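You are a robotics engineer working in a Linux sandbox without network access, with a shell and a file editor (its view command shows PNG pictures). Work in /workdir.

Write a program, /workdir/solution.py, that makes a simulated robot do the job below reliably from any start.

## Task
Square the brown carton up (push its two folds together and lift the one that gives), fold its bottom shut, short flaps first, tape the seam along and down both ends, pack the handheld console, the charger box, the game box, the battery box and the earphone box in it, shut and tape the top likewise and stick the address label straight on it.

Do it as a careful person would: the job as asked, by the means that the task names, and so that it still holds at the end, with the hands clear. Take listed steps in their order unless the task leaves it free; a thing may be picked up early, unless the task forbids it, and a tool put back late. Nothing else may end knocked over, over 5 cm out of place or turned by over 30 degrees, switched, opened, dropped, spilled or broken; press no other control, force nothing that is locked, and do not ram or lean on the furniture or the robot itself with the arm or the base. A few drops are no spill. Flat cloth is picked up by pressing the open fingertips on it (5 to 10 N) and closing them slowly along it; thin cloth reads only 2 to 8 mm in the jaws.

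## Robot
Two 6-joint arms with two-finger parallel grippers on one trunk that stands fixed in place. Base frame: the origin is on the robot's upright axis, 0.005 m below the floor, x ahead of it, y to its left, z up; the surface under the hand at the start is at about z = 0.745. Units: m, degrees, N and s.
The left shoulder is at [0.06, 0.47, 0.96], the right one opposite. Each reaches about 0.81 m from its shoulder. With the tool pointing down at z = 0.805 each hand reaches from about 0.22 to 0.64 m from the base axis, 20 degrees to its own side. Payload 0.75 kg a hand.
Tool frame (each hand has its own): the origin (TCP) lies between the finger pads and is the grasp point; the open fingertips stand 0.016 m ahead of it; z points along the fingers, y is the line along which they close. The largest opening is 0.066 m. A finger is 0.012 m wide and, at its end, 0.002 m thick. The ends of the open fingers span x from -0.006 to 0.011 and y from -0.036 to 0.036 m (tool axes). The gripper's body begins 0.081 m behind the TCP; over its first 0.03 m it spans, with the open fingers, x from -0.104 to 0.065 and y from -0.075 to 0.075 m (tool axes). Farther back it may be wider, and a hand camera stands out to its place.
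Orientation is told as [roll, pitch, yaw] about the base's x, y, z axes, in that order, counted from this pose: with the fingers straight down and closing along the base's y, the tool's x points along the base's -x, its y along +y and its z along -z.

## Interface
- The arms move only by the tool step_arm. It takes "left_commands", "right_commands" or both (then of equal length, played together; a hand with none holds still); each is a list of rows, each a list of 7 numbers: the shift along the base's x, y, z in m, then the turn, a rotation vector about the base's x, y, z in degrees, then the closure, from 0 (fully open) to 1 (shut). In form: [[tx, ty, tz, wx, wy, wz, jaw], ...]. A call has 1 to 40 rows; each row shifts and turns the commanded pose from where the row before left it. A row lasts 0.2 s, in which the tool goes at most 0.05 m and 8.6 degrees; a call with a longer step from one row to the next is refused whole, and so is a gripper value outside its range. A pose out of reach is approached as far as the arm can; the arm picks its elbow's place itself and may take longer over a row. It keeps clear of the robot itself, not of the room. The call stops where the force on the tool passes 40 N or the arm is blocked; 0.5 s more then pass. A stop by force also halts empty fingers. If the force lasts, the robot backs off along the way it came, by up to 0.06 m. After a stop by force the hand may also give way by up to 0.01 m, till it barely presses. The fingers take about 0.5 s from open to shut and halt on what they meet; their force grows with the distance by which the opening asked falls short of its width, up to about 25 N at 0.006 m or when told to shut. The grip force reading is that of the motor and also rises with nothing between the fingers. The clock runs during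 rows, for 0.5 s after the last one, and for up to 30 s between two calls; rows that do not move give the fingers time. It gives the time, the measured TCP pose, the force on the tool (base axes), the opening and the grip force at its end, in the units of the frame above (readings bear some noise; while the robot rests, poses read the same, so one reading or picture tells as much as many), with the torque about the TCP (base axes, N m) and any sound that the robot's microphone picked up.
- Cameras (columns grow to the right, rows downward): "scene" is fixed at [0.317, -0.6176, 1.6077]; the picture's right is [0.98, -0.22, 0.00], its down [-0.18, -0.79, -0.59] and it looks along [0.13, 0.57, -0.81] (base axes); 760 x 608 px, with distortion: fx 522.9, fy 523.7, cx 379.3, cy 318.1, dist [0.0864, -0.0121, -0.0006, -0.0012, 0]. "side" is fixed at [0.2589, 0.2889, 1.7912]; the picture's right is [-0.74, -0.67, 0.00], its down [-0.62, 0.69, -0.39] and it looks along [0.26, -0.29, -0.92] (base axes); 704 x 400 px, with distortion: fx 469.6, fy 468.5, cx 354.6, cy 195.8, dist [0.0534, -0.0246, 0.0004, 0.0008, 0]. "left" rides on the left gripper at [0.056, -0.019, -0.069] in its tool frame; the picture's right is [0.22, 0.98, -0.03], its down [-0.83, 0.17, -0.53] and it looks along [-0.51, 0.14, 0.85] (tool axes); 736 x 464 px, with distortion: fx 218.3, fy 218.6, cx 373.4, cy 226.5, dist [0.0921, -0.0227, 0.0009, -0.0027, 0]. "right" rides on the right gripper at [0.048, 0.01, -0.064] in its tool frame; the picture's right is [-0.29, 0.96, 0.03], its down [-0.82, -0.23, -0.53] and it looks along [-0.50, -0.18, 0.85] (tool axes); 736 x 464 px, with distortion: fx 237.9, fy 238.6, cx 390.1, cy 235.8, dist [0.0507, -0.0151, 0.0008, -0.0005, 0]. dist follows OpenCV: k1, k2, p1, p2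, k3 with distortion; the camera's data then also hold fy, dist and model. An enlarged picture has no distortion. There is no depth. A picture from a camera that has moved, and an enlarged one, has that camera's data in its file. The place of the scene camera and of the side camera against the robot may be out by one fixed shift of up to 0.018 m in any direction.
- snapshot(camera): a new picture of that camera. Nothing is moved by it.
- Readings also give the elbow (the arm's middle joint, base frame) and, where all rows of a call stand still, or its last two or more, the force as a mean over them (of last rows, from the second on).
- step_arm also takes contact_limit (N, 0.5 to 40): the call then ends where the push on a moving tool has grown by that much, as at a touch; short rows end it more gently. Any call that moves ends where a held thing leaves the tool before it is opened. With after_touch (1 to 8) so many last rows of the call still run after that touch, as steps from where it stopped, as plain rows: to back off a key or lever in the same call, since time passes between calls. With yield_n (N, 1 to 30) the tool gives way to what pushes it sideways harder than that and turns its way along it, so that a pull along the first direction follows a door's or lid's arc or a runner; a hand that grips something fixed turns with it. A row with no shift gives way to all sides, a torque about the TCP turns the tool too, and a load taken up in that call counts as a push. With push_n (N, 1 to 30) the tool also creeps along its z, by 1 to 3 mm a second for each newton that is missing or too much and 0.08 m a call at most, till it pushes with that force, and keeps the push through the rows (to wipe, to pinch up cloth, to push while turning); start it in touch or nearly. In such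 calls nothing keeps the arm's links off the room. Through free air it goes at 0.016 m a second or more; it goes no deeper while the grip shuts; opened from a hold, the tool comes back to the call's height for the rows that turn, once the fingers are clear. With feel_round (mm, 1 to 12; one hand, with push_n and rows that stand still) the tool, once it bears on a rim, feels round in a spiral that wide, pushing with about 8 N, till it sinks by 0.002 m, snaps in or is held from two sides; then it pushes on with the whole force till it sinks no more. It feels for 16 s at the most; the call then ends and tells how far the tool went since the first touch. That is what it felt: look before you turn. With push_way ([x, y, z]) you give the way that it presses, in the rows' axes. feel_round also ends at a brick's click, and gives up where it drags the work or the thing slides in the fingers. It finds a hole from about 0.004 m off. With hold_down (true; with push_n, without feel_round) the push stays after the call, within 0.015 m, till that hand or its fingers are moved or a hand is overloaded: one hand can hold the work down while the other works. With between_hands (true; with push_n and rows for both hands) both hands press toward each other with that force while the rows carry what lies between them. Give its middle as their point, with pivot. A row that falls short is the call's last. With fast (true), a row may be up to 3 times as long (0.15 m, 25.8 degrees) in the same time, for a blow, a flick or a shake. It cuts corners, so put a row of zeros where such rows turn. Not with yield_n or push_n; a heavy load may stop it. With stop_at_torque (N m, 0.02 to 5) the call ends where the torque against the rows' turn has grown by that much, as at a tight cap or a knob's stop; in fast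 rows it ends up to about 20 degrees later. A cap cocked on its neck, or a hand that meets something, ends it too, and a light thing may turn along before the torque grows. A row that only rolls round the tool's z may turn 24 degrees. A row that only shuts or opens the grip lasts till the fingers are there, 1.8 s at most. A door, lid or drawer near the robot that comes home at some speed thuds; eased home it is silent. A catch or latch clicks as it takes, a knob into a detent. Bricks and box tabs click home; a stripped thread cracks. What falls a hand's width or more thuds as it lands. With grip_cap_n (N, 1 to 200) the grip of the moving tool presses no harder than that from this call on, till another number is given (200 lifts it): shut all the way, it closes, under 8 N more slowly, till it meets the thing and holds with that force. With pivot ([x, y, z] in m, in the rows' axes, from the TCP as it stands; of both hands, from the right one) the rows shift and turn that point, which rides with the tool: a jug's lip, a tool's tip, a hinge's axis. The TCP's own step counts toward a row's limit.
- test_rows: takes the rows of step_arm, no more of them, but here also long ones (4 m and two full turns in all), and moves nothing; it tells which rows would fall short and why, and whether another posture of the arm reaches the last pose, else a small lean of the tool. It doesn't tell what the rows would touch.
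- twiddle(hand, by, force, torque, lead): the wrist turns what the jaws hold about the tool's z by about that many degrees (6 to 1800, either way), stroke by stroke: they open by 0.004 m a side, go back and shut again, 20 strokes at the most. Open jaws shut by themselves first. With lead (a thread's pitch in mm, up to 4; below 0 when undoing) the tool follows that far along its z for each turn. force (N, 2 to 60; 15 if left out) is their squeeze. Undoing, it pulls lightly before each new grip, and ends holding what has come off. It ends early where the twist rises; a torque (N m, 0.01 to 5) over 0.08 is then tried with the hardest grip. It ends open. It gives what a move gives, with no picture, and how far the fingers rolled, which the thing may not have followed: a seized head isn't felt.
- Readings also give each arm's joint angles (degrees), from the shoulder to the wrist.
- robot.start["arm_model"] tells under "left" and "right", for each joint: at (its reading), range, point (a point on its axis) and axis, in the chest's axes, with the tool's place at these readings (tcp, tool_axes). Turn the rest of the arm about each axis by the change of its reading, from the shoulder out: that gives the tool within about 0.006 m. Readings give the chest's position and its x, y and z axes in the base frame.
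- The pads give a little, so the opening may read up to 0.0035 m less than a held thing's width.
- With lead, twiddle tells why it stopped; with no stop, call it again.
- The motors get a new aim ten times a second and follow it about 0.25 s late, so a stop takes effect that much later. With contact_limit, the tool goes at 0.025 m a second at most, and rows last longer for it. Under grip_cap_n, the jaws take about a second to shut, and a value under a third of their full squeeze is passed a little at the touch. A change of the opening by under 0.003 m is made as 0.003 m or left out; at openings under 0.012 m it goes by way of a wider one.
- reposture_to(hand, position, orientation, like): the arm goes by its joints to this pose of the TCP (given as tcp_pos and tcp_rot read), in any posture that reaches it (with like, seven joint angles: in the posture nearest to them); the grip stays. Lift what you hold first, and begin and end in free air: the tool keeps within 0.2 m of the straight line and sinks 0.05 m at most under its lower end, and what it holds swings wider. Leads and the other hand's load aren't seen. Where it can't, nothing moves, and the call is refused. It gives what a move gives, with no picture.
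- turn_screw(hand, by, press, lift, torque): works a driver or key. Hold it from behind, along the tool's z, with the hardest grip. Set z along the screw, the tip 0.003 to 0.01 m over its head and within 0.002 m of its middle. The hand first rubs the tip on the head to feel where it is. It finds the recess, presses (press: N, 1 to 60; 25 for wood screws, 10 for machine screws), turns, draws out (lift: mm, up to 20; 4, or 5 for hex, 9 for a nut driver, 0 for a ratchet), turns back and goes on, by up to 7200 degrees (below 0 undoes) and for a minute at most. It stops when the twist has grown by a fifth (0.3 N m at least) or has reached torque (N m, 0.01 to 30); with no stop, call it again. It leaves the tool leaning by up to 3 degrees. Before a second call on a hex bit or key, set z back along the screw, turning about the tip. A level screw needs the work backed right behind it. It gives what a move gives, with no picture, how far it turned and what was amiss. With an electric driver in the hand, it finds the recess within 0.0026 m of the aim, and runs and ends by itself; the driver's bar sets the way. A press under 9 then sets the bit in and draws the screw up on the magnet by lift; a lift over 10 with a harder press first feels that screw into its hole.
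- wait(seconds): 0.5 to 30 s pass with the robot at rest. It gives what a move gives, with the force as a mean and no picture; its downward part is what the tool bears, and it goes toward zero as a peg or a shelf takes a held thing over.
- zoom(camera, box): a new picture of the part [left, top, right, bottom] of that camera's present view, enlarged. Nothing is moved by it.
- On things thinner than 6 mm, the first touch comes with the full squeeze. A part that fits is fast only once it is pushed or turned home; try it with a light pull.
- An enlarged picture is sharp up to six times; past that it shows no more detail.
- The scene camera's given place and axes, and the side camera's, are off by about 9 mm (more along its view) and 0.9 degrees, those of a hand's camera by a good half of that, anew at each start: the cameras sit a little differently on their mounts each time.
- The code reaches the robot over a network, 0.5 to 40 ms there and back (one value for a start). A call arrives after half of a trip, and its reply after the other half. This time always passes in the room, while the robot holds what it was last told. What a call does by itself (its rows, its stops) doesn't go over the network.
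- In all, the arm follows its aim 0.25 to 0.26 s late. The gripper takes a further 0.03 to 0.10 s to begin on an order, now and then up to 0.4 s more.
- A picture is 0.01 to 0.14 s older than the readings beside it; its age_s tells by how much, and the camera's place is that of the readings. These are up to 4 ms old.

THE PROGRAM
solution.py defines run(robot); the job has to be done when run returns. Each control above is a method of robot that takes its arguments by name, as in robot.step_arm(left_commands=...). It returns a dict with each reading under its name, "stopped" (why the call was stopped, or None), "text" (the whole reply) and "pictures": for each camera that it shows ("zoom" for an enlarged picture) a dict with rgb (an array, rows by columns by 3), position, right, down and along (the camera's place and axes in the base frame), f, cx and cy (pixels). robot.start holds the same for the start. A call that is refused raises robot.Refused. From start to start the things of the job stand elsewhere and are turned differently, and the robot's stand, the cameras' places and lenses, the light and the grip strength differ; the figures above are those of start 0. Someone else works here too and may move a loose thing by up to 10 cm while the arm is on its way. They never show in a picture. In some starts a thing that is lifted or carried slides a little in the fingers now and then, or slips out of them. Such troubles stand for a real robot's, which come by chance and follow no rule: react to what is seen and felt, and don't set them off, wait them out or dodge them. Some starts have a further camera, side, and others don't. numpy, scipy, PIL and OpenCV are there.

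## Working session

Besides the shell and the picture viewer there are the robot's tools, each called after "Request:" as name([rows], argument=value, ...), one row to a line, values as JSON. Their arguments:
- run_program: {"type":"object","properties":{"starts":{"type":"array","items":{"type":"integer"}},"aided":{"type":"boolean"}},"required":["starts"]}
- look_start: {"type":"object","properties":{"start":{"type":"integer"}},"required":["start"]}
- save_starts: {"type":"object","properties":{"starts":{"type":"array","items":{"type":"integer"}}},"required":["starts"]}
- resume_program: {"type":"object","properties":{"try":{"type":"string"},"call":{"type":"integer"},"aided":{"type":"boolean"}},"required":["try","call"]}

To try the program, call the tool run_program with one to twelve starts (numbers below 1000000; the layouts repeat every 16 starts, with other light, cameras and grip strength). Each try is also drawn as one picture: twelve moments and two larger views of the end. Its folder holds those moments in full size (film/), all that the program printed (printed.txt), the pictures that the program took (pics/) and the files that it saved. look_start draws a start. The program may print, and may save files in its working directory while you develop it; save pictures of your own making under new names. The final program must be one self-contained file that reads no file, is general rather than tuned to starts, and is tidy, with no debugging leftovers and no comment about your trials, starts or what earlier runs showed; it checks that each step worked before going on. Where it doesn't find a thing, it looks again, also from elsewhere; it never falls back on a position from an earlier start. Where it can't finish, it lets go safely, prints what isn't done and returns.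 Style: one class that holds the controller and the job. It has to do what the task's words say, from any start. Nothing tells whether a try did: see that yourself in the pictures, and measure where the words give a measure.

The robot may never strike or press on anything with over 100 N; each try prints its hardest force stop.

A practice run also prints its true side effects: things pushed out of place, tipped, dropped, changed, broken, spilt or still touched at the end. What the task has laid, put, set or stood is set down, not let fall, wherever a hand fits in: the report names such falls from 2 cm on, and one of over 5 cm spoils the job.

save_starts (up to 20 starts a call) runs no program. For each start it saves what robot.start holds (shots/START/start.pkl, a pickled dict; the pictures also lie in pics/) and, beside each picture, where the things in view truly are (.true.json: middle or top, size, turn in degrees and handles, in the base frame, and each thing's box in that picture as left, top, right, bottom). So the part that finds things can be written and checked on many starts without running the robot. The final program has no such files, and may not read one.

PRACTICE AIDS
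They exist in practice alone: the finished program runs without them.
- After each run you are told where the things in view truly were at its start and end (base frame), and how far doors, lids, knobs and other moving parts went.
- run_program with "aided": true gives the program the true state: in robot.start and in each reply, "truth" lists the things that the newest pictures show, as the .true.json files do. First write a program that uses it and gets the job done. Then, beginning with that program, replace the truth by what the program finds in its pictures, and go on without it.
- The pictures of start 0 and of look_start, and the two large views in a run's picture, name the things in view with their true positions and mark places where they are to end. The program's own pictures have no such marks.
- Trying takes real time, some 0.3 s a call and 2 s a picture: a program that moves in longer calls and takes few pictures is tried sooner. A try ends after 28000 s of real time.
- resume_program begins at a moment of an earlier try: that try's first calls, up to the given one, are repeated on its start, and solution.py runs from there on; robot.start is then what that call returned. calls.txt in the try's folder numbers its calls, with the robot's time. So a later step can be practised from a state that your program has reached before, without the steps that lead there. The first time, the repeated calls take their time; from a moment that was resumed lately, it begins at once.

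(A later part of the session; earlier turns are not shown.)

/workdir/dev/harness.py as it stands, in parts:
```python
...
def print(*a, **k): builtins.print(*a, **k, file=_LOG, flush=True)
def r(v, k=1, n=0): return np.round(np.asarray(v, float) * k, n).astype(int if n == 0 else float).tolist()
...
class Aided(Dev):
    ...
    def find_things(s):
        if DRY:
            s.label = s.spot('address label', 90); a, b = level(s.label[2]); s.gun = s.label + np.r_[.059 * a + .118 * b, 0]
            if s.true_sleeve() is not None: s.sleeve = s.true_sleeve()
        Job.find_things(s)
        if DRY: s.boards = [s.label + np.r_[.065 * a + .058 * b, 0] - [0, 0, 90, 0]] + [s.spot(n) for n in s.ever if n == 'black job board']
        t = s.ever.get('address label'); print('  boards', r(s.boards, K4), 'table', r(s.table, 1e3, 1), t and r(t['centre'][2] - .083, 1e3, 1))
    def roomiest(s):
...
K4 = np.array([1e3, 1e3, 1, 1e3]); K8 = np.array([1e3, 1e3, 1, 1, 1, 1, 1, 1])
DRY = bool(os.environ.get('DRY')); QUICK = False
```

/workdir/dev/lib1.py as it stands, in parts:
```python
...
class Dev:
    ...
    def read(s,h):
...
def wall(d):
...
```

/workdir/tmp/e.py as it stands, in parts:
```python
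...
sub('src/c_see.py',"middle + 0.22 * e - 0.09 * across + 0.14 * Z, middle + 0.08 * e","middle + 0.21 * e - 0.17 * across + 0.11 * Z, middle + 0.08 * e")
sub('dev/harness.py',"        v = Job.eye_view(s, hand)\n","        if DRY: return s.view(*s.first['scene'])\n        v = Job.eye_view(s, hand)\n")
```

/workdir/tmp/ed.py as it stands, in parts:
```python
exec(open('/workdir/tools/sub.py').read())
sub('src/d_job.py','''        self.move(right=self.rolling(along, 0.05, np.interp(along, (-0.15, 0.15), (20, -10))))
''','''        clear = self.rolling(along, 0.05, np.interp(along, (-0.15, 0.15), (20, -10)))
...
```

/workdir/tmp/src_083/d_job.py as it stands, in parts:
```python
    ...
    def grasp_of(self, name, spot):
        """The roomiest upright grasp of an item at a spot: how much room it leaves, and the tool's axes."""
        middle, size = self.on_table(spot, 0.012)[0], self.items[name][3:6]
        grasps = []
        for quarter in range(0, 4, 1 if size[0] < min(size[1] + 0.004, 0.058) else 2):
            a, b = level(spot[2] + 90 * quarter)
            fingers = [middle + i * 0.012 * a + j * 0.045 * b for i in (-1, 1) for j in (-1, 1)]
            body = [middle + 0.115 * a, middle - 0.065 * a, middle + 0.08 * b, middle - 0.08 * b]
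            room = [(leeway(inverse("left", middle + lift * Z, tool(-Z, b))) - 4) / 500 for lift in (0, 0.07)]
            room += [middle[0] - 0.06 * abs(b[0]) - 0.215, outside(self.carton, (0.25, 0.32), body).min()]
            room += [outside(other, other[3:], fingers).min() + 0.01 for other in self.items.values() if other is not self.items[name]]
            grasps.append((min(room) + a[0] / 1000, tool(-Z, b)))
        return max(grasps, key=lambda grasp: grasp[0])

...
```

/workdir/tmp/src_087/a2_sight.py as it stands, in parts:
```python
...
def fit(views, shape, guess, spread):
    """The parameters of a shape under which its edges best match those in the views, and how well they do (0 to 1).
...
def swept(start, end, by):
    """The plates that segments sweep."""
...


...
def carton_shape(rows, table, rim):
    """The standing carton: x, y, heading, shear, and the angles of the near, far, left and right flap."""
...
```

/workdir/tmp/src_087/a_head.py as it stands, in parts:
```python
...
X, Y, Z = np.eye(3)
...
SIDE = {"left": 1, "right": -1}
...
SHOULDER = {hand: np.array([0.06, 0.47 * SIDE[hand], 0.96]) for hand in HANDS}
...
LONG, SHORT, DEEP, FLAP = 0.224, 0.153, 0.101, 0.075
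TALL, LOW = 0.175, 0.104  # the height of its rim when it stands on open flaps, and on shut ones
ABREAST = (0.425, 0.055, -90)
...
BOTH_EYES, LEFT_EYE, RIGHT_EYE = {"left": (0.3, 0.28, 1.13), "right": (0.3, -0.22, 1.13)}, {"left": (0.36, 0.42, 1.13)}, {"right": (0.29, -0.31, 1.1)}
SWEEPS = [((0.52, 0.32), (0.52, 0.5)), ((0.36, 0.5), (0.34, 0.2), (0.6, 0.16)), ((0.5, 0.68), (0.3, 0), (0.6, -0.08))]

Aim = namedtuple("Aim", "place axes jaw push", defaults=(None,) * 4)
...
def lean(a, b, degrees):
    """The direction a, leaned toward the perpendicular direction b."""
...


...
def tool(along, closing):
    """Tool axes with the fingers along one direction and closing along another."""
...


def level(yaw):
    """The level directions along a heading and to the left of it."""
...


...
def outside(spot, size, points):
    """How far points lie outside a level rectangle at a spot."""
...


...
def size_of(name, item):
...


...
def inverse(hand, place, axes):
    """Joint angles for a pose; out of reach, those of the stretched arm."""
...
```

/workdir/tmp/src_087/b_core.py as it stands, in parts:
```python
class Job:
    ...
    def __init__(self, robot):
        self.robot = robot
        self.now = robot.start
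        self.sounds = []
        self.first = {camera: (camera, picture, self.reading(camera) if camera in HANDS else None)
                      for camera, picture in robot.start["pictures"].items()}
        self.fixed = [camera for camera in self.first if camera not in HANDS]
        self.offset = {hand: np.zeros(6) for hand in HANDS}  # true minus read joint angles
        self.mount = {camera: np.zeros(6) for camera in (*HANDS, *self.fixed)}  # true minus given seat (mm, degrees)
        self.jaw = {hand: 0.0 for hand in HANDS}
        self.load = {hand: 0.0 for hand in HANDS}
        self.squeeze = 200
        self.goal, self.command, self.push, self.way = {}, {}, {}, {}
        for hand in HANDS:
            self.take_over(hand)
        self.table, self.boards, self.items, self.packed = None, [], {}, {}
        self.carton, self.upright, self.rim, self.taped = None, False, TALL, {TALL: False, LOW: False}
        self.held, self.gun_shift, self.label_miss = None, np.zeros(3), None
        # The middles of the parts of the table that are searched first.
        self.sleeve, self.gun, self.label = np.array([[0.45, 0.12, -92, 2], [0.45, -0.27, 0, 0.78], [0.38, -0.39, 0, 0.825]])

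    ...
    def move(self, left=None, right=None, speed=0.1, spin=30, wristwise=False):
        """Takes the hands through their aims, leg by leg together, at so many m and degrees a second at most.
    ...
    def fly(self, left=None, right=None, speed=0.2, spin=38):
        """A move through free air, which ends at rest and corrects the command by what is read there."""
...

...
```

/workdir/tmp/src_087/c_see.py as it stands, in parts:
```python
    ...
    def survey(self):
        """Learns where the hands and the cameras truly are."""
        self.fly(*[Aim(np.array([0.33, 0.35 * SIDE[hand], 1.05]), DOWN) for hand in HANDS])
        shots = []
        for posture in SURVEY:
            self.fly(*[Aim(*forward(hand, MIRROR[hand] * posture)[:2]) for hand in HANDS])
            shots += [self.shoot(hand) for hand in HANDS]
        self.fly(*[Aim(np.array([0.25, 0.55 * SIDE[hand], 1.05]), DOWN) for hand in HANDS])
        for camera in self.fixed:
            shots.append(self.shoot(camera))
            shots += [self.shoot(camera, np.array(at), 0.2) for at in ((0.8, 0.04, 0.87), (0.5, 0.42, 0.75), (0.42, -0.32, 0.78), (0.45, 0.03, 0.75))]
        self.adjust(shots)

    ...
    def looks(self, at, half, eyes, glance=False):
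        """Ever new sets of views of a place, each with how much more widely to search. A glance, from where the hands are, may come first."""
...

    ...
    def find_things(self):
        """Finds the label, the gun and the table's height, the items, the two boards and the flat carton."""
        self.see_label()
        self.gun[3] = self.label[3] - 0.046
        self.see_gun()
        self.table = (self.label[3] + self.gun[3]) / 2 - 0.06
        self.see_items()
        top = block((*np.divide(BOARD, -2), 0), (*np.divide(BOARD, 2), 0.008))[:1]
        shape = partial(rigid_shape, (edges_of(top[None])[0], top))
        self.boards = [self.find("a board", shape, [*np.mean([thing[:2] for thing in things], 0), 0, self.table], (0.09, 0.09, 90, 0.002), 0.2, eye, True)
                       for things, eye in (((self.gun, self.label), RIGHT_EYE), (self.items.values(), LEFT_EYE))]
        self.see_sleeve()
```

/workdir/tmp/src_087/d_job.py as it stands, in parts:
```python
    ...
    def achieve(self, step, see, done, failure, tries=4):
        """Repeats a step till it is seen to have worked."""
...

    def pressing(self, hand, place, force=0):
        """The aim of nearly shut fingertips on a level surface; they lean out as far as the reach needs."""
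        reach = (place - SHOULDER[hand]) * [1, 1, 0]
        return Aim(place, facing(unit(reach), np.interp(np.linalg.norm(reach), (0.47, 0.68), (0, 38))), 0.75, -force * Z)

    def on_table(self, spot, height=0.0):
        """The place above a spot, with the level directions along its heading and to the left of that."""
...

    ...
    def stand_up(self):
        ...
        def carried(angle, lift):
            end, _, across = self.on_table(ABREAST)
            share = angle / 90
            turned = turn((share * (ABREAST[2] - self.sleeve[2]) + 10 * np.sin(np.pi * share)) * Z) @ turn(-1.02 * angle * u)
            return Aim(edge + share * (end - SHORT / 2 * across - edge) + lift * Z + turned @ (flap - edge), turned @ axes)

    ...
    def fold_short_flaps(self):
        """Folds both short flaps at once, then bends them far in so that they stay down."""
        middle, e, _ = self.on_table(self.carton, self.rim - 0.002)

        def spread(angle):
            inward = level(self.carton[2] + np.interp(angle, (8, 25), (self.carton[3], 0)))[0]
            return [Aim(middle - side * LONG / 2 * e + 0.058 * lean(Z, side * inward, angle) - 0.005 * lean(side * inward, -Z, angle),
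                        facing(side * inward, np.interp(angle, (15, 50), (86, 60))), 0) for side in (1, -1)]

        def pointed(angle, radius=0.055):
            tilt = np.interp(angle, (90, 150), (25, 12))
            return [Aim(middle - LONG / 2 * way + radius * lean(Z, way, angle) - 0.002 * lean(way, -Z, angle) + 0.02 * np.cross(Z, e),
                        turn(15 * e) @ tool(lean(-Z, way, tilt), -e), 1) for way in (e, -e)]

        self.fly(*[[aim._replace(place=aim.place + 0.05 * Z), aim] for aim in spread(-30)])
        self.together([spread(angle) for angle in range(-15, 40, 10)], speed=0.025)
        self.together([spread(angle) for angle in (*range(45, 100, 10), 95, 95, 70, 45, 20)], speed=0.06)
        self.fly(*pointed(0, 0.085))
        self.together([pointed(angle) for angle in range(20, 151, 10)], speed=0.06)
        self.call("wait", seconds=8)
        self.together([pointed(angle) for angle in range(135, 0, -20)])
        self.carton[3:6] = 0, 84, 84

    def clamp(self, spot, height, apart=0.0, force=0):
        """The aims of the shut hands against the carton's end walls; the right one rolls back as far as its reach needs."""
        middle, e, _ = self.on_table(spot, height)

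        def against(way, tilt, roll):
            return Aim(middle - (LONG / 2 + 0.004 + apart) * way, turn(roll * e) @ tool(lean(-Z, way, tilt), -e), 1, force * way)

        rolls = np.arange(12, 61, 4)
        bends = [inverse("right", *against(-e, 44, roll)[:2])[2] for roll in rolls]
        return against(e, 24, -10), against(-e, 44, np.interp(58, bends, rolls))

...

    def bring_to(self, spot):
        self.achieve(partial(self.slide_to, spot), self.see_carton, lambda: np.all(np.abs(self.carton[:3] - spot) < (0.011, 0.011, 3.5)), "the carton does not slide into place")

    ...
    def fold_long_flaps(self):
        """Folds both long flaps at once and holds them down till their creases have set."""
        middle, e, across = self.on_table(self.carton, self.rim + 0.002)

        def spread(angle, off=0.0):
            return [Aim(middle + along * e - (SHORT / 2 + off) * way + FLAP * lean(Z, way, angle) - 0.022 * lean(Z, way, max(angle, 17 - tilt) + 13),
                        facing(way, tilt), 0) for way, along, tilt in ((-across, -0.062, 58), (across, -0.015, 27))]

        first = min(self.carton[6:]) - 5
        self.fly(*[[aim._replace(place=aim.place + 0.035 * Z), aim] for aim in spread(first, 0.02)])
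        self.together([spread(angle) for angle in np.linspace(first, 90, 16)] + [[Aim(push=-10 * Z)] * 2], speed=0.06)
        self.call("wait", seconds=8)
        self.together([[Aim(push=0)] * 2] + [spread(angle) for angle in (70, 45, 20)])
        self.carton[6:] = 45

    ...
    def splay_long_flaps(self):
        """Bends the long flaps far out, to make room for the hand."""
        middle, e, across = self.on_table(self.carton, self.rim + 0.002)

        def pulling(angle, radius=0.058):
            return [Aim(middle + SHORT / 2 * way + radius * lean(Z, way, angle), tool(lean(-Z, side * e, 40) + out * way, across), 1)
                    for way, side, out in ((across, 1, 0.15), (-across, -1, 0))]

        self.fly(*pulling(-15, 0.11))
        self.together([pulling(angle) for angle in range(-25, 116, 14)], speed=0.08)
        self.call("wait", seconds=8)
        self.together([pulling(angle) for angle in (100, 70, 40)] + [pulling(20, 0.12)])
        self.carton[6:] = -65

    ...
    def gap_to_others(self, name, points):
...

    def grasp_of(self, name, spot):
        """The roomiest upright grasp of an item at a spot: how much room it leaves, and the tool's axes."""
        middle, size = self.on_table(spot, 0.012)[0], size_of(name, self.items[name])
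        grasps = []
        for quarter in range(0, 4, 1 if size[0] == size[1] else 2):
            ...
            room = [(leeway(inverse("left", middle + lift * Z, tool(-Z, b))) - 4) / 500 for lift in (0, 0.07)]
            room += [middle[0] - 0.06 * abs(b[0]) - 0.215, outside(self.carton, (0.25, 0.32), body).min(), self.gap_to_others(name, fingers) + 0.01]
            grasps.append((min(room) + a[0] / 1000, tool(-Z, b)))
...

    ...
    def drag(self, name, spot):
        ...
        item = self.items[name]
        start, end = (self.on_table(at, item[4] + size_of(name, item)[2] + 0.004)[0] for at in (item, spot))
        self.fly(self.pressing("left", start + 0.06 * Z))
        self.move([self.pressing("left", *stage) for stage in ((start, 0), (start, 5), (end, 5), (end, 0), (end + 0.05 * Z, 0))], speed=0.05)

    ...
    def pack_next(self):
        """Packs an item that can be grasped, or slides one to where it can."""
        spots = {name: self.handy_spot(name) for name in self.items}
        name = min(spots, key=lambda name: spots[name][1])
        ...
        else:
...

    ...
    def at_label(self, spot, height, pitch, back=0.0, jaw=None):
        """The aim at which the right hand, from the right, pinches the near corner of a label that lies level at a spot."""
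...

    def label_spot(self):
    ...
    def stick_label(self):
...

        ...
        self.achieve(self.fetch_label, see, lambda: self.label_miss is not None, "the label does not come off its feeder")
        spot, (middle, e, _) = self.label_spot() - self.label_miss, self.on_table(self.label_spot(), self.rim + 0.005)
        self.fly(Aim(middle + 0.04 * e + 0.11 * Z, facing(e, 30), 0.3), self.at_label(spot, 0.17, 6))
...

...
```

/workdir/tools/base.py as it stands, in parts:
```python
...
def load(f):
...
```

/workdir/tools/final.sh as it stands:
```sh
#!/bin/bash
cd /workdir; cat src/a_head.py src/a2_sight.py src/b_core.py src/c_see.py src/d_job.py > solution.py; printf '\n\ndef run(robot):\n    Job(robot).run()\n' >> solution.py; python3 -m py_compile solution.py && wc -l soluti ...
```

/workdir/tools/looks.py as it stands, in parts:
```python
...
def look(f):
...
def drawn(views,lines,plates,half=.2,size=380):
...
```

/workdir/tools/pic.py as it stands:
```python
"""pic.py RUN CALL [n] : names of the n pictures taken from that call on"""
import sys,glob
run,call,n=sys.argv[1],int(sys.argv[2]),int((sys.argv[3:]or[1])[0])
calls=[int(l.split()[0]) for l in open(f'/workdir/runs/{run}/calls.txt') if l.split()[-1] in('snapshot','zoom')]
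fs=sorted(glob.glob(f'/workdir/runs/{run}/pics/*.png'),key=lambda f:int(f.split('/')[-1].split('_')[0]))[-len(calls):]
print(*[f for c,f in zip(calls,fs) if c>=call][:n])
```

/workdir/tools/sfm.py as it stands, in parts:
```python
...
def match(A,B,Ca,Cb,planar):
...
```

View /workdir/tmp/v.png

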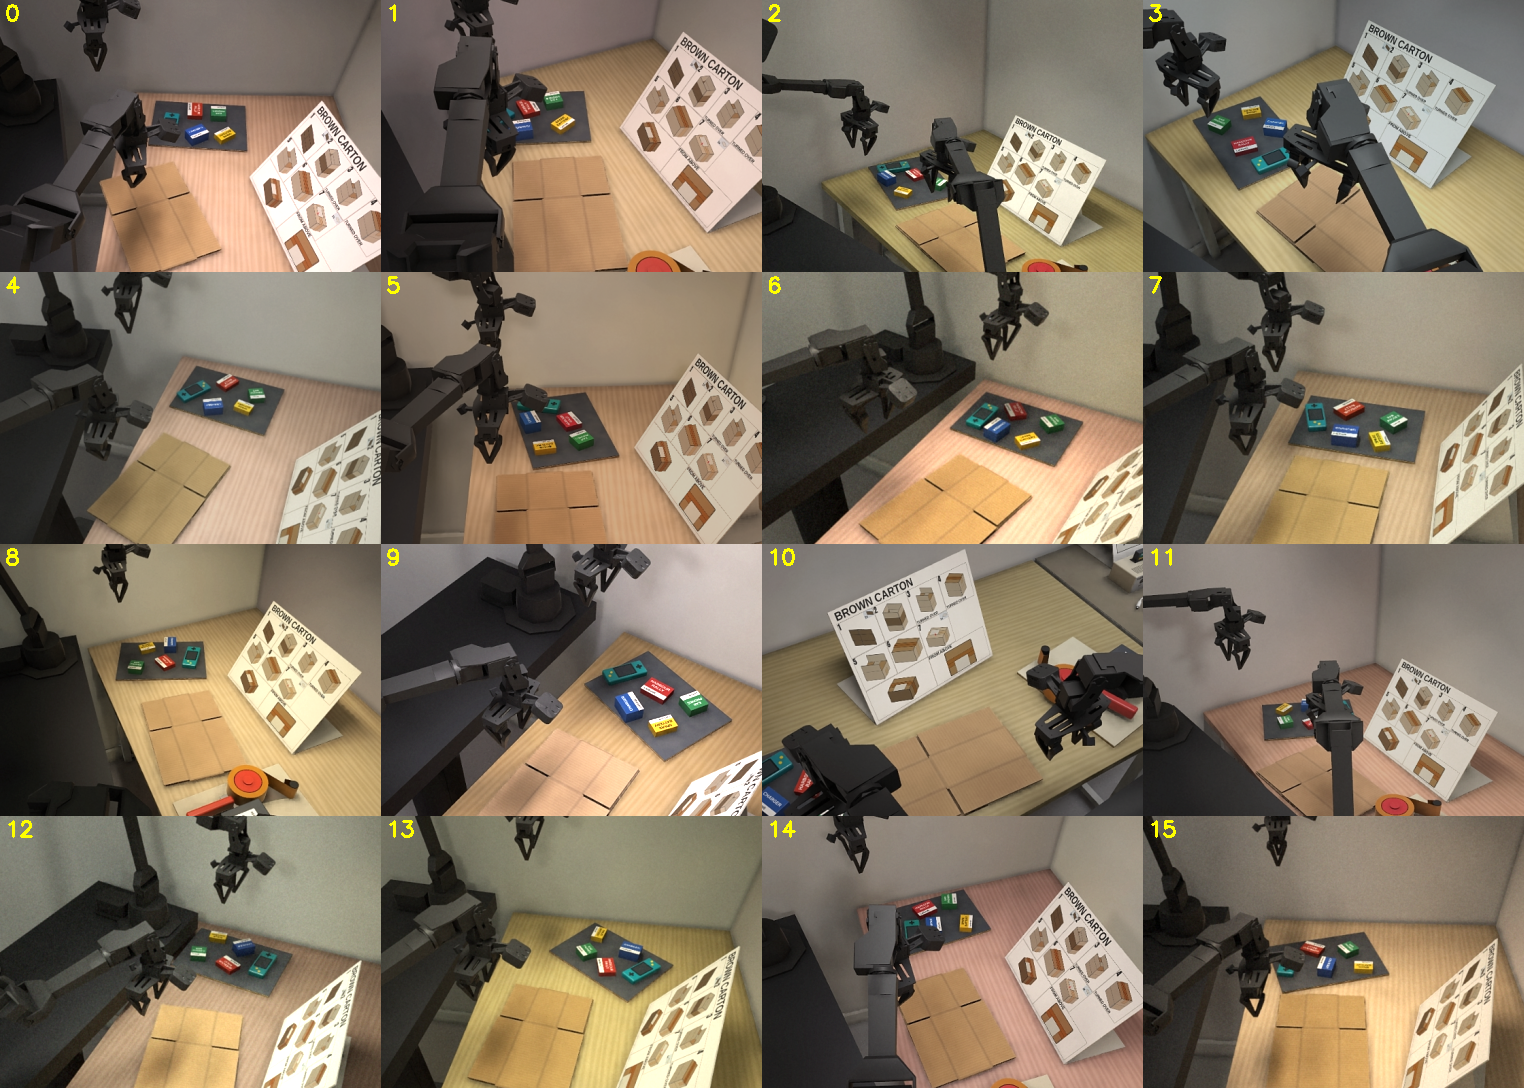

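```bash
cd /workdir && python3 - <<'EOF'
import glob,re,numpy as np
for f in sorted(glob.glob('/workdir/runs/08[5-9]*/log.txt')):
    L=open(f).read().split('\n')
    for i,l in enumerate(L):
        m=re.match(r'  drag (.*?) \[(.*?)\] \[(.*?)\]',l)
        if m:
            a,b=np.array(m[2].split(),float),np.array(m[3].split(),float); c=None
            for k in L[i+1:]:
                n=re.match(r'  drag %s \[(.*?)\]'%m[1],k)
                if n: c=np.array(n[1].split(),float); break
                n=re.match(r'  item %s \[(.*?)\]'%m[1],k)
                if n: c=np.array(n[1].split(','),float)[:3]/[1e3,1e3,1]; break
            print(f[14:25],m[1][:4],a,'reach %.2f'%np.hypot(*(a[:2]-[.06,.47])),'want',((b-a)[:2]*1e3).round(),'got',None if c is None else ((c-a)*[1e3,1e3,1]).round())
EOF
```

```text
087_start13 char [  0.688   0.459 -11.763] reach 0.63 want [-61.  51.] got [-60.  46.   4.]
087_start13 hand [ 0.73   0.376 48.606] reach 0.68 want [-113.   41.] got [-94.  29. -20.]
087_start4/ batt [  0.692   0.301 -26.046] reach 0.65 want [-77.  64.] got [-76.  65.   5.]
087_start4/ earp [0.734 0.36  9.76 ] reach 0.68 want [-113.   41.] got [-111.   41.    2.]
087_start7/ batt [  0.636   0.256 -74.635] reach 0.61 want [-46.  38.] got [-44.  39.   3.]
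087_start7/ earp [ 0.677  0.338 43.041] reach 0.63 want [-62.  52.] got [-8.  5. -1.]
087_start7/ earp [ 0.669  0.343 41.74 ] reach 0.62 want [-56.  20.] got [-13.   6.   0.]
087_start7/ earp [ 0.656  0.349 42.229] reach 0.61 want [-38.  14.] got [-10.   4.   1.]
087_start7/ earp [ 0.646  0.353 42.953] reach 0.60 want [-30.  26.] got [-8.  5.  0.]
089_start17 batt [ 0.621  0.262 15.3  ] reach 0.60 want [-20.  34.] got [-18.  32.   3.]
089_start17 earp [  0.65    0.372 -14.604] reach 0.60 want [-31.  26.] got [-30.  24.   2.]
089_start18 game [ 0.665  0.403 76.538] reach 0.61 want [-38.  13.] got [-30.  12.  -1.]
089_start18 earp [0.668 0.285 9.864] reach 0.64 want [-62.  51.] got [-60.  49.   4.]
089_start3/ char [  0.668   0.321 -66.556] reach 0.63 want [-50.  87.] got [-44.  71.   5.]
089_start3/ batt [  0.69    0.436 -40.859] reach 0.63 want [-75. -28.] got [-65. -22.  -1.]
```

```bash
cd /workdir && python3 tools/mont.py tmp/v.png 4 0.5 $(for c in 392 454 470 486 502 534 566 582; do python3 tools/pic.py 088_start18 $((c-2)) 4 | tr ' ' '\n' | grep zoom | sed -n 2p; done); grep -A2 "drag earp" runs/087_start7/log.txt | cut -c1-75 | head -8; grep -m2 -E "^  items" runs/087_start7/log.txt | cut -c1-170
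```

```text
  drag earphone box [ 0.677  0.338 43.041] [ 0.615  0.39  43.041]
   378 l [679, 337, 841] err [2, -2, 1] F [0, -1, 0] w16.1/0 q3 69 backT=-6
   379 l [614, 391, 829] err [-1, 1, -1] F [0, 1, -2] w16.1/0 q3 78 backT=-
--
  drag earphone box [ 0.669  0.343 41.74 ] [ 0.613  0.363 41.74 ]
   393 l [672, 342, 842] err [2, -1, 2] F [6, -2, 0] w16.3/0 q3 70 backT=-6
   394 l [613, 364, 830] err [0, 1, 0] F [0, 1, -2] w16.3/0 q3 78 backT=-65
--
  items han[8, 2, 0, 1] cha[8, -2, 1, 1] gam[8, -1, 0, 1] bat[7, -2, 0, 1] ear[8, -2, 0, 2] [0.49, 0.35, 0.54, 0.49, 0.55, 0.58] #5
  items han[8, -2, 0, 2] cha[8, -2, 2, 1] gam[7, -1, 1, 1] bat[7, -2, -1, 2] ear[8, -1, 1, 1] [0.38, 0.4, 0.42, 0.5, 0.54, 0.58] #30
```

View /workdir/tmp/v.png

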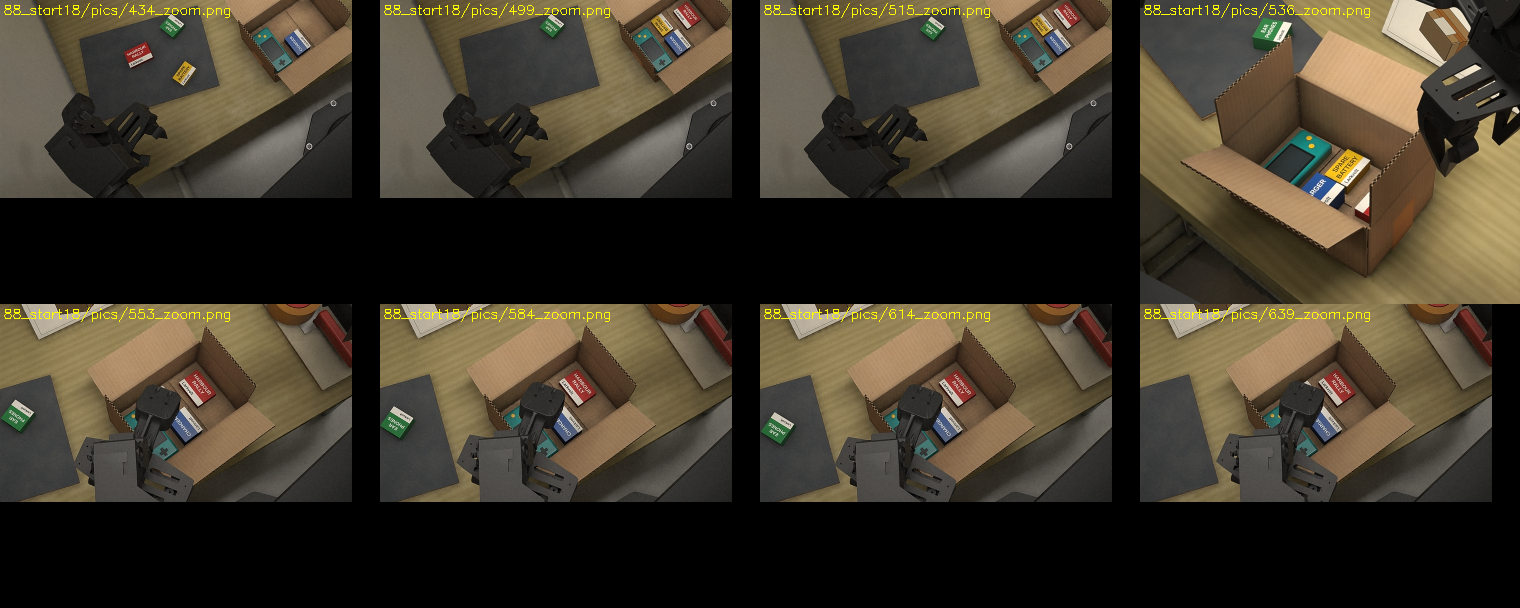

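```bash
cd /workdir && cat > tools/job.py <<'EOF'
"""exec: job('RUN/stage') gives an offline Job"""
import pickle
exec(''.join(open('/workdir/src/%s.py'%n).read() for n in 'a_head a2_sight b_core c_see d_job'.split()))
np.set_printoptions(precision=3,suppress=True,linewidth=220)
def job(n): j=Job.__new__(Job); j.__dict__.update(pickle.load(open('/workdir/runs/%s.pkl'%n,'rb'))); return j
box=lambda x,y,z:[[a,b,-c] for a in np.linspace(*x,3) for b in np.linspace(*y,9) for c in z]
BODY=np.array(box((-.02,.02),(-.076,.076),(.095,.115))+box((.045,.065),(-.02,.02),(.09,.11))+box((-.113,-.06),(-.025,.025),(.11,.155))+box((-.03,.03),(-.03,.03),(.15,.2,.25)))
def gap(P,Q):
    o,a,b=Q[:,0],Q[:,1]-Q[:,0],Q[:,3]-Q[:,0]; D=P[:,None]-o; c=lambda v:np.clip((D*v).sum(-1)/np.maximum((v*v).sum(-1),1e-9),0,1)[...,None]*v
    return np.linalg.norm(D-c(a)-c(b),axis=-1).min()
EOF
cat > tmp/y3.py <<'EOF'
exec(open('/workdir/tools/job.py').read())
j=job('089_start3/label'); 
for c in ((.445,.01,-62),(.434,.006,-62),(.445,.01,-68),(.455,0,-66)):
  j.carton[:3]=c
  print(c,[(d,inverse('right',*j.at_label(j.label_spot()+[d*.0004,d*.0009,d],h,6)[:2]).round().astype(int).tolist()[2:]) for d in(-12,0,12) for h in (.12,.17)])
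j=job('089_start17/splay'); j.carton[:3]=.436,.056,-90; j.carton[3:]=0
m,e,a=j.on_table(j.carton,j.rim+.002); Q=carton_shape(j.carton[None],j.table,j.rim)[1][0][:6]
for t,al,o in((40,0,.15),(30,0,.2),(30,.01,.25),(33,.015,.25),(26,0,.25)):
    out=[]
    for h,way,side,oo in (('left',a,1,o),('right',-a,-1,0)):
        R=tool(lean(-Z,side*e,t)+oo*way,a); P=[m+al*side*e+SHORT/2*way+r*lean(Z,way,g) for g,r in((-15,.11),(20,.12),(60,.058),(90,.058),(115,.058))]
        out+=[h,round(1e3*min(gap(p+BODY@R.T,Q) for p in P)),round(min(inverse(h,p,R)[2] for p in P))]
    print(t,al,o,*out)
EOF
python3 tmp/y3.py; cat > tmp/y4.py <<'EOF'
exec(open('/workdir/tools/looks.py').read())
T=[]
for R in sorted(glob.glob('/workdir/runs/08[79]_*')):
    fs=sorted(glob.glob(R+'/look_*_table.pkl')); Ls=[look(f) for f in fs]; L=[l for l in Ls if l['state'].get('subject')=='a board'][-1]; tb=L['state']['table']
    face=swept(-.3*X[None],.3*X,.3*Z); shape=partial(rigid_shape,(face[:,:2],face))
    t=time.time(); o,sc=fit(L['views'],shape,[.62,.61,0,tb],(.04,.13,25,.002)); print(R[-11:],o[:3],round(sc,2),round(time.time()-t,1),end=' | ')
    l,p=shape(o[None]); T+=drawn(L['views'][:2],l[0],p[0],.36,240)
T+=[T[0]*0]*(-len(T)%6); cv2.imwrite('/workdir/tmp/v.png',cv2.vconcat([cv2.hconcat(T[i:i+6]) for i in range(0,len(T),6)]))
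EOF
python3 tmp/y4.py
```

```text
(0.445, 0.01, -62) [(-12, [105, -134, 59, -113]), (-12, [107, -131, 55, -118]), (0, [111, -155, 57, -102]), (0, [112, -152, 51, -106]), (12, [113, -177, 56, -92]), (12, [114, -176, 49, -92])]
(0.434, 0.006, -62) [(-12, [107, -133, 61, -112]), (-12, [109, -131, 56, -118]), (0, [113, -153, 58, -102]), (0, [114, -151, 52, -106]), (12, [115, -175, 57, -92]), (12, [116, -175, 50, -93])]
(0.445, 0.01, -68) [(-12, [100, -124, 61, -119]), (-12, [101, -121, 58, -125]), (0, [106, -143, 57, -109]), (0, [108, -141, 52, -113]), (12, [110, -165, 55, -97]), (12, [112, -163, 49, -100])]
(0.455, 0, -66) [(-12, [103, -130, 60, -115]), (-12, [105, -127, 56, -121]), (0, [109, -150, 57, -105]), (0, [111, -147, 52, -109]), (12, [112, -171, 56, -94]), (12, [114, -170, 49, -96])]
40 0 0.15 left 4 56 right 24 69
30 0 0.2 left 14 48 right 30 56
30 0.01 0.25 left 18 50 right 30 53
33 0.015 0.25 left 15 52 right 28 55
26 0 0.25 left 13 47 right 31 50
087_start12 [0.58  0.74  6.887] 0.45 0.5 | 087_start13 [0.597 0.66  3.243] 0.4 0.5 | /087_start4 [  0.659   0.547 -12.728] 0.36 0.5 | /087_start6 [0.58  0.721 6.748] 0.47 0.5 | /087_start7 [  0.66    0.587 -10.622] 0.38 0.5 | /089_start0 [  0.66    0.54  -15.015] 0.47 0.5 | 089_start17 [ 0.659  0.588 -6.569] 0.44 0.5 | 089_start18 [  0.66    0.599 -11.229] 0.38 0.5 | /089_start3 [  0.659   0.588 -14.988] 0.41 0.5 | /089_start8 [0.582 0.665 4.504] 0.41 0.5 | /089_start9 [ 0.582  0.635 -0.741] 0.41 0.4 | 
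```

View /workdir/tmp/v.png

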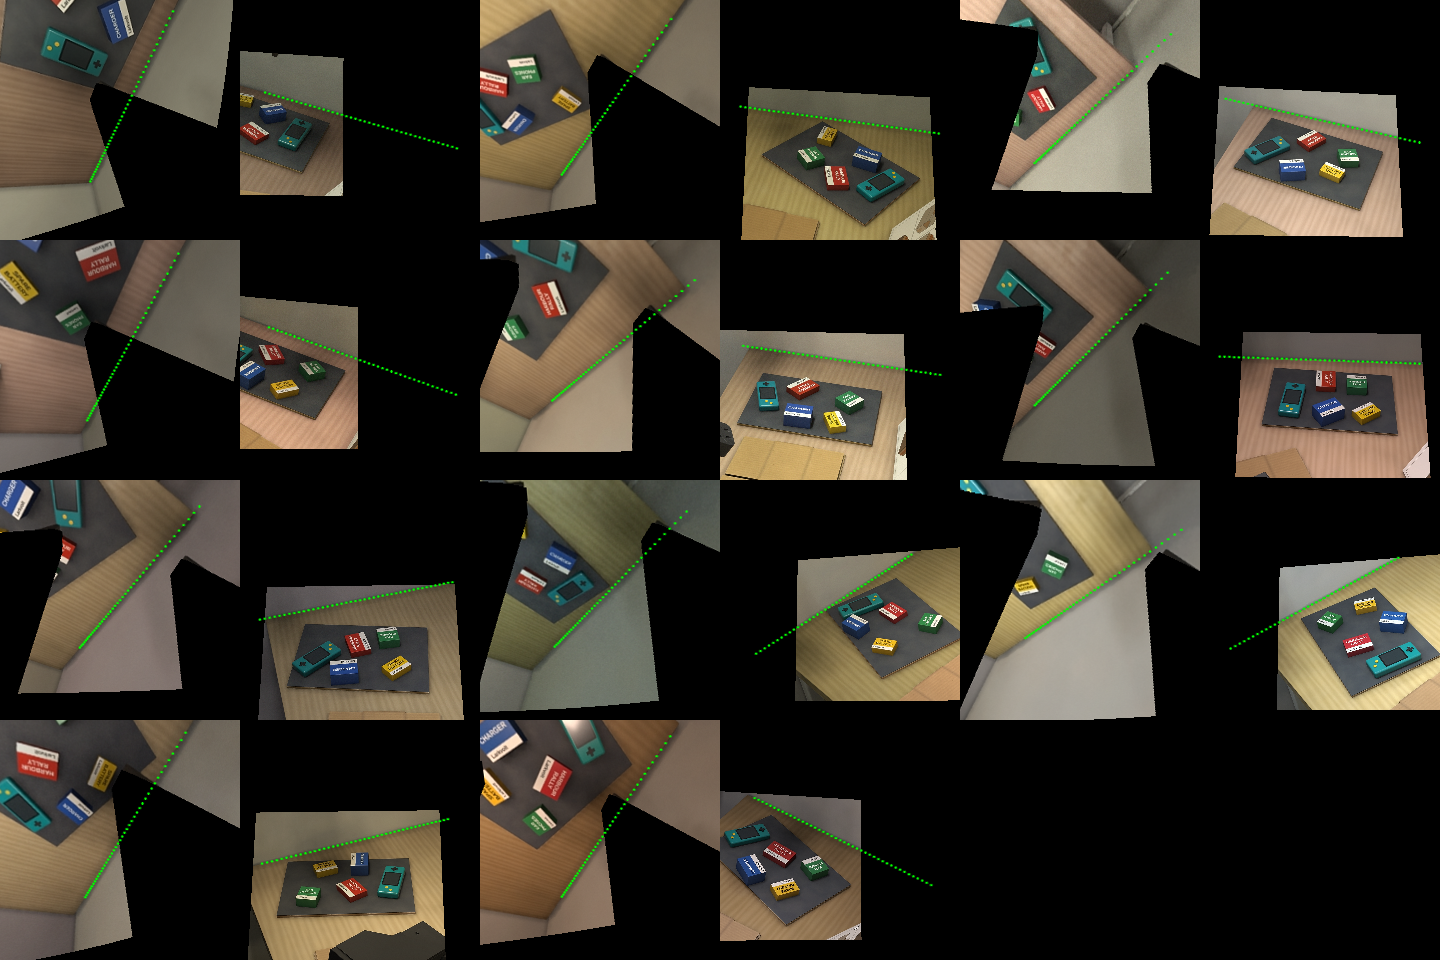

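```bash
cd /workdir && grep -h "stands" runs/08[79]*/log.txt | cut -c10-26 | tr -d ' ' | tr '\n' ' '; echo; grep -E -B4 -A3 "heard 475" runs/089_start9/log.txt | cut -c1-150; grep -E "inside|item " runs/089_start9/log.txt | cut -c1-100 | tail -12; grep -h inside runs/08[79]*/log.txt | grep -o -E "(ear|bat)[^/]*/[0-9]*" | tr -d ' ' | tr '\n' ' '; sed -i 's/for t,al,o in((40.*/for t,al,o,sp in((32,0,.2,0),(32,0,.2,20),(32,0,.2,35),(36,0,.2,35),(36,0,.2,50)):/; s/+oo\*way,a)/+oo*way,lean(a,-e,sp))/; s/print(t,al,o,/print(t,al,o,sp,/; s/round(min(inverse(h,p,R)\[2\] for p in P))/round(min(inverse(h,p,R)[2] for p in P)),round(min(leeway(inverse(h,p,R)) for p in P))/' tmp/y3.py; python3 tmp/y3.py | tail -5
```

```text
[435,60,-90,-5 [432,57,-90,1, [434,59,-90,-3 [434,59,-90,0, [434,56,-90,-2 [430,58,-90,1, [437,57,-90,-5 [431,55,-90,0, [435,57,-90,-5 [432,54,-90,0, [434,66,-91,-6 [436,60,-90,0, [432,55,-90,2, [432,52,-89,-2 [432,56,-90,1, [434,59,-90,-1 [430,50,-90,1, [437,63,-90,-1 [434,61,-90,1, [434,59,-89,-3 [433,56,-90,0, 
  tape True 7899aaaaaaaaaa4...865 ........bbbbbb.666... #73
== label call 472 t 818 cpu 51
   473 l [280, 44, 824] err [1, 3, 2] F [1, -1, -2] w0.0/17 q3 110 r [490, -118, 823] err [-4, 2, 1] F [3, 1, -1] w0.0/18 q3 58 [0.39, -0.376, 0.823] 
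   474 l [382, 127, 824] err [1, -3, 2] F [0, -1, -1] w0.0/18 q3 109 r [510, -114, 824] err [1, -4, 1] F [1, 2, 0] w0.0/18 q3 67 [0.39, -0.376, 0.823]
  heard 475 ['thud']
   475 l [378, 135, 950] err [-1, 1, -2] F [0, 0, -1] w0.0/18 q3 100 r [512, -116, 954] err [1, -2, 1] F [2, 1, -1] w0.0/19 q3 59 [0.39, -0.376, 0.823
   476 l [323, 223, 1052] err [0, -1, 3] F [2, -1, 0] w66.0/0 q3 90 r [341, -167, 1048] err [2, 0, -3] F [1, 0, -1] w65.8/0 q3 81 [0.39, -0.376, 0.823
  carton [405, 61, -65, 1, 83, 90, 88, 90] err [-4, 0, 0, 1, -7, 0, -3, 0] [0.23] #74
  inside cha[-1, -28, 21]/0
  item game box [471, 453, -4, 109, 7] [-5, 1, 1, 0] [0.69]
  item game box [451, -18, -5, 109, 2] [-3, -1, 2, -4] [0.39, 0.52]
  inside gam[69, 24, 16]/0
  item battery box [560, 361, 56, 107, 7] [29, -39, 1, 0] [0.17]
  inside
  item battery box [526, 403, 55, 107, 7] [-5, 1, 0, 1] [0.71]
  item battery box [476, 51, -4, 106, 1] [-2, 1, 0, -1] [0.18, 0.55]
  inside bat[0, 42, 13]/0
  item earphone box [577, 461, -30, 107, 8] [-5, 2, 0, 1] [0.6]
  item earphone box [476, 50, -5, 107, 22] [-3, 0, 0, -2] [0.16, 0.51]
  inside ear[0, 43, 38]/0
bat[5,38,15]/0 ear[3,39,37]/0 bat[0,41,16]/0 ear[-1,43,40]/0 bat[-2,34,16]/0 ear[0,35,38]/0 bat[0,35,15]/0 ear[-2,36,38]/0 bat[0,32,13]/0 ear[0,33,37]/0 bat[-4,42,14]/0 ear[-1,41,37]/0 bat[5,35,13]/0 ear[6,41,34]/0 bat[2,30,14]/0 ear[1,34,36]/0 bat[-2,39,11]/0 ear[-3,42,34]/0 bat[0,42,13]/0 ear[0,43,38]/0 32 0 0.2 0 left 14 51 17 right 30 59 23
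32 0 0.2 20 left 10 51 17 right 10 59 23
32 0 0.2 35 left 10 51 17 right 0 59 23
36 0 0.2 35 left 7 56 17 right 3 65 19
36 0 0.2 50 left 6 56 17 right 1 65 19
```

```bash
cd /workdir && cat > tmp/y3.py <<'EOF'
exec(open('/workdir/tools/job.py').read())
import itertools
BODY=np.vstack([BODY,box((.045,.068),(-.032,.022),(.08,.1))])
j=job('089_start17/splay'); j.carton[:3]=.436,.056,-90; j.carton[3:]=0
m,e,a=j.on_table(j.carton,j.rim+.002); Q=carton_shape(j.carton[None],j.table,j.rim)[1][0][:6]
for h,way,side in (('left',a,1),('right',-a,-1)):
    out=[]
    for t,al,o,sp in itertools.product((24,28,32,36),(0,.015),(0,.1,.2),(0,15,30,45)):
        R=tool(lean(-Z,side*e,t)+o*way,lean(a,e,sp)); P=[m+al*side*e+SHORT/2*way+r*lean(Z,way,g) for g,r in((-15,.11),(20,.12),(-25,.058),(0,.058),(30,.058),(60,.058),(75,.058),(90,.058),(115,.058))]
        q3=round(min(inverse(h,p,R)[2] for p in P))
        if q3>=48: out.append((round(1e3*min(gap(p+BODY@R.T,Q) for p in P)),q3,t,al,o,sp))
    print(h,sorted(out)[::-1][:5],[o for o in sorted(out)[::-1] if not o[3]][:3])
EOF
python3 tmp/y3.py
```

```text
left [(16, 51, 36, 0.015, 0.2, 30), (15, 51, 36, 0.015, 0.2, 15), (12, 51, 36, 0.015, 0.2, 45), (12, 51, 32, 0, 0.2, 30), (11, 51, 32, 0, 0.2, 15)] [(12, 51, 32, 0, 0.2, 30), (11, 51, 32, 0, 0.2, 15), (6, 56, 36, 0, 0.2, 30)]
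right [(31, 53, 28, 0, 0, 0), (30, 59, 32, 0, 0, 0), (29, 54, 32, 0.015, 0, 15), (28, 54, 32, 0.015, 0, 0), (26, 65, 36, 0, 0, 0)] [(31, 53, 28, 0, 0, 0), (30, 59, 32, 0, 0, 0), (26, 65, 36, 0, 0, 0)]
```

```bash
cd /workdir && sed -i 's/j.carton\[:3\]=.436/j.carton[:3]=.428/; s/(0,.015),(0,.1,.2),(0,15,30,45)/(0,.012*side,.02*side),(0,.1,.15,.2),(0,15,30)/; s/q3>=48/q3>=45/; s/,\[o for o in sorted(out)\[::-1\] if not o\[3\]\]\[:3\]/,[o for o in sorted(out)[::-1] if abs(o[3])==.012][:4]/' tmp/y3.py; python3 tmp/y3.py
```

```text
left [(28, 45, 28, 0.012, 0.2, 30), (26, 48, 32, 0.02, 0.2, 30), (23, 49, 36, 0.02, 0.15, 30), (23, 45, 28, 0.012, 0.2, 15), (22, 46, 32, 0.012, 0.15, 30)] [(28, 45, 28, 0.012, 0.2, 30), (23, 45, 28, 0.012, 0.2, 15), (22, 46, 32, 0.012, 0.15, 30), (22, 46, 32, 0.012, 0.15, 15)]
right [(32, 49, 24, 0, 0, 15), (31, 56, 28, 0, 0, 0), (31, 49, 24, 0, 0, 0), (30, 61, 32, 0, 0, 0), (30, 54, 24, -0.012, 0, 0)] [(30, 54, 24, -0.012, 0, 0), (29, 60, 28, -0.012, 0, 0), (23, 65, 32, -0.012, 0, 0), (23, 47, 24, -0.012, 0.1, 15)]
```

```bash
cd /workdir && cat tools/sub.py | head -20; cat > tmp/e1.py <<'EOF'
def sub(f,a,b):
    p='/workdir/'+f; s=open(p).read(); assert s.count(a)==1,(s.count(a),a); open(p,'w').write(s.replace(a,b))
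D,C,A,A2,B,H='src/d_job.py','src/c_see.py','src/a_head.py','src/a2_sight.py','src/b_core.py','dev/harness.py'
EOF
cp tmp/e1.py tools/ed.py; cat > tmp/e1.py <<'EOF'
exec(open('/workdir/tools/ed.py').read())
sub(D,'''        middle, e, across = self.on_table(self.carton, self.rim + 0.002)

        def pulling(angle, radius=0.058):
            return [Aim(middle + SHORT / 2 * way + radius * lean(Z, way, angle), tool(lean(-Z, side * e, 40) + out * way, across), 1)
                    for way, side, out in ((across, 1, 0.15), (-across, -1, 0))]

''','''        def pulling(angle, radius=0.058):
            middle, e, across = self.on_table(self.carton, self.rim + 0.002)
            return [Aim(middle + 0.012 * e + SHORT / 2 * way + radius * lean(Z, way, angle), axes, 1) for way, axes in
                    ((across, tool(lean(-Z, e, 30) + 0.22 * across, lean(across, e, 30))), (-across, tool(lean(-Z, -e, 28), across)))]

        self.bring_to(ABREAST, 1.4)
''')
sub(D,'range(-25, 116, 14)','np.linspace(-25, 112, 11)')
sub(D,'end - SHORT / 2 * across - edge','end - (SHORT / 2 + 0.009) * across - edge')
sub(D,'''the right one rolls back as far as its reach needs."""''','''they lean clear of upright short flaps, and the right one rolls back as far as its reach needs."""''')
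sub(D,'return against(e, 24, -10), against(-e, 44, np.interp(58, bends, rolls))','return against(e, 24 if self.carton[4] > 45 else 44, -10), against(-e, 44, np.interp(58, bends, rolls))')
sub(D,'''    def bring_to(self, spot):
        self.achieve(partial(self.slide_to, spot), self.see_carton, lambda: np.all(np.abs(self.carton[:3] - spot) < (0.011, 0.011, 3.5)), "the carton does not slide into place")''',
'''    def bring_to(self, spot, slack=1.0):
        def there():
            return np.all(np.abs(self.carton[:3] - spot) / slack < (0.011, 0.011, 3.5))

        self.achieve(partial(self.slide_to, spot), self.see_carton, there, "the carton does not slide into place")''')
sub(D,'''so that they stay down."""
        middle, e, _''','''so that they stay down."""
        if self.rim == LOW:
            self.bring_to(ABREAST, 2.2)
        middle, e, _''')
sub(D,'''        spots = {name: self.handy_spot''','''        self.bring_to(ABREAST, 2.2)
        spots = {name: self.handy_spot''')
sub(D,'''    def pressing(self, hand, place, force=0):
        """The aim of nearly shut fingertips on a level surface; they lean out as far as the reach needs."""
        reach = (place - SHOULDER[hand]) * [1, 1, 0]''','''    def pressing(self, hand, place, force=0, toward=0):
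        """The aim of nearly shut fingertips on a level surface; they lean out as far as the reach needs, and toward an obstacle."""
        reach = (place - SHOULDER[hand]) * [1, 1, 0] + toward''')
sub(D,'''    def grasp_of(self''','''    def gap_to_wall(self, points):
        foot, _, beyond = self.on_table(self.wall)
        return np.min((foot - points) @ beyond)

    def grasp_of(self''')
sub(D,'''            room += [middle[0] - 0.06 * abs(b[0]) - 0.215, outside(self.carton, (0.25, 0.32), body).min(), self.gap_to_others(name, fingers) + 0.01]''',
'''            room += [middle[0] - 0.06 * abs(b[0]) - 0.215, outside(self.carton, (0.25, 0.32), body).min()]
            room += [self.gap_to_wall(body) - 0.015, self.gap_to_others(name, fingers) + 0.01]''')
sub(D,'''size_of(name, item)[2] + 0.004)[0] for at in (item, spot))
        self.fly(self.pressing("left", start + 0.06 * Z))
        self.move([self.pressing("left", *stage) for stage in ((start, 0), (start, 5), (end, 5), (end, 0), (end + 0.05 * Z, 0))], speed=0.05)''',
'''size_of(name, item)[2] + 0.002)[0] for at in (item, spot))
        pressing = partial(self.pressing, "left", toward=0.6 * level(self.wall[2])[1] * (self.gap_to_wall(start) < 0.11))
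        self.fly(pressing(start + 0.06 * Z))
        self.move([pressing(start), pressing(start, 8), pressing(end, 8), pressing(end), pressing(end + 0.05 * Z)], speed=0.05)''')
sub(D,'(0.445, 0.01, -62)','(0.445, 0.01, -67)')
sub(D,'''        spot, (middle, e, _) = self.label_spot() - self.label_miss, self''','''        swing = np.array([0, 0.002, 2.7])  # as the drooping label flattens out
        spot, (middle, e, _) = self.label_spot() - self.label_miss - swing, self''')
sub(B,'0.55 * SIDE[hand], 1.05','0.52 * SIDE[hand], 1.05') if '0.55 * SIDE' in open('/workdir/'+B).read() else sub(C,'0.55 * SIDE[hand], 1.05','0.52 * SIDE[hand], 1.05')
sub(A,'((0.5, 0.68), (0.3, 0)','((0.68, 0.4), (0.3, 0)')
sub(B,'self.table, self.boards, self.items, self.packed = None, [], {}, {}','self.table, self.wall, self.boards, self.items, self.packed = None, None, [], {}, {}')
sub(C,'the two boards and the flat carton','the two boards, the wall on the left and the flat carton')
sub(C,'''LEFT_EYE))]
''','''LEFT_EYE))]
        face, foot = swept(-0.3 * X[None], 0.3 * X, 0.3 * Z), [0.6, 0.64, 0, self.table]
        self.wall = fit(self.look(self.on_table(foot)[0], 0.27, ["left"]), partial(rigid_shape, (face[:, :2], face)), foot, (0.04, 0.16, 25, 0.002))[0]
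''')
sub(H,"print('  boards', r(s.boards, K4),","print('  wall', r(s.wall, K4), 'boards', r(s.boards, K4),")
sub(H,"        if DRY: s.boards =","        if DRY: s.wall = np.array([.6, .64 + .006 * s.label[2], s.label[2], 0]); s.boards =")
EOF
python3 tmp/e1.py; tools/dd.sh 'splay|label|pack|stand' 0 3 5 10
```

```text
def sub(f,*pairs):
    f='/workdir/'+f; s=open(f).read()
    for a,b in zip(pairs[::2],pairs[1::2]):
        assert s.count(a)==1,(s.count(a),a); s=s.replace(a,b)
    open(f,'w').write(s)
def method(f,text):
    """replace (or append) whole methods/functions given in text"""
    import re
    f='/workdir/'+f; s=open(f).read(); ind=re.search(r'^( *)def ',text,re.M).group(1)
    for part in re.split(r'^(?=%sdef )'%ind,text,flags=re.M):
        if not part.strip(): continue
        name=re.match(r' *def (\w+)',part).group(1); part=part.rstrip('\n')+'\n'
        m=list(re.finditer(r'^%sdef %s\(.*\n(?:(?:\n)*%s .*\n)*'%(ind,name,ind),s,re.M))
        s=s[:m[-1].start()]+part+s[m[-1].end():] if m else s.rstrip('\n')+('\n\n' if ind else '\n\n\n')+part
    open(f,'w').write(s)
0: stand lq3=47@27 lz=26@24
0: splay lq3=49@117
0: pack lq3=35@153 llim=5@152
0: label rz=24@275
3: stand lq3=46@30 lz=30@27
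3: splay lq3=48@120
3: pack lq3=43@204 llim=8@191
3: label rz=28@284
5: stand lq3=47@30 lz=26@27
5: splay lq3=49@111
5: pack lq3=44@186 llim=8@171
5: label rz=24@263
10: stand lq3=49@30 lz=29@27
10: splay lq3=50@111
10: pack lq3=44@189 llim=7@176
10: label lz=44@253 rz=16@269
```

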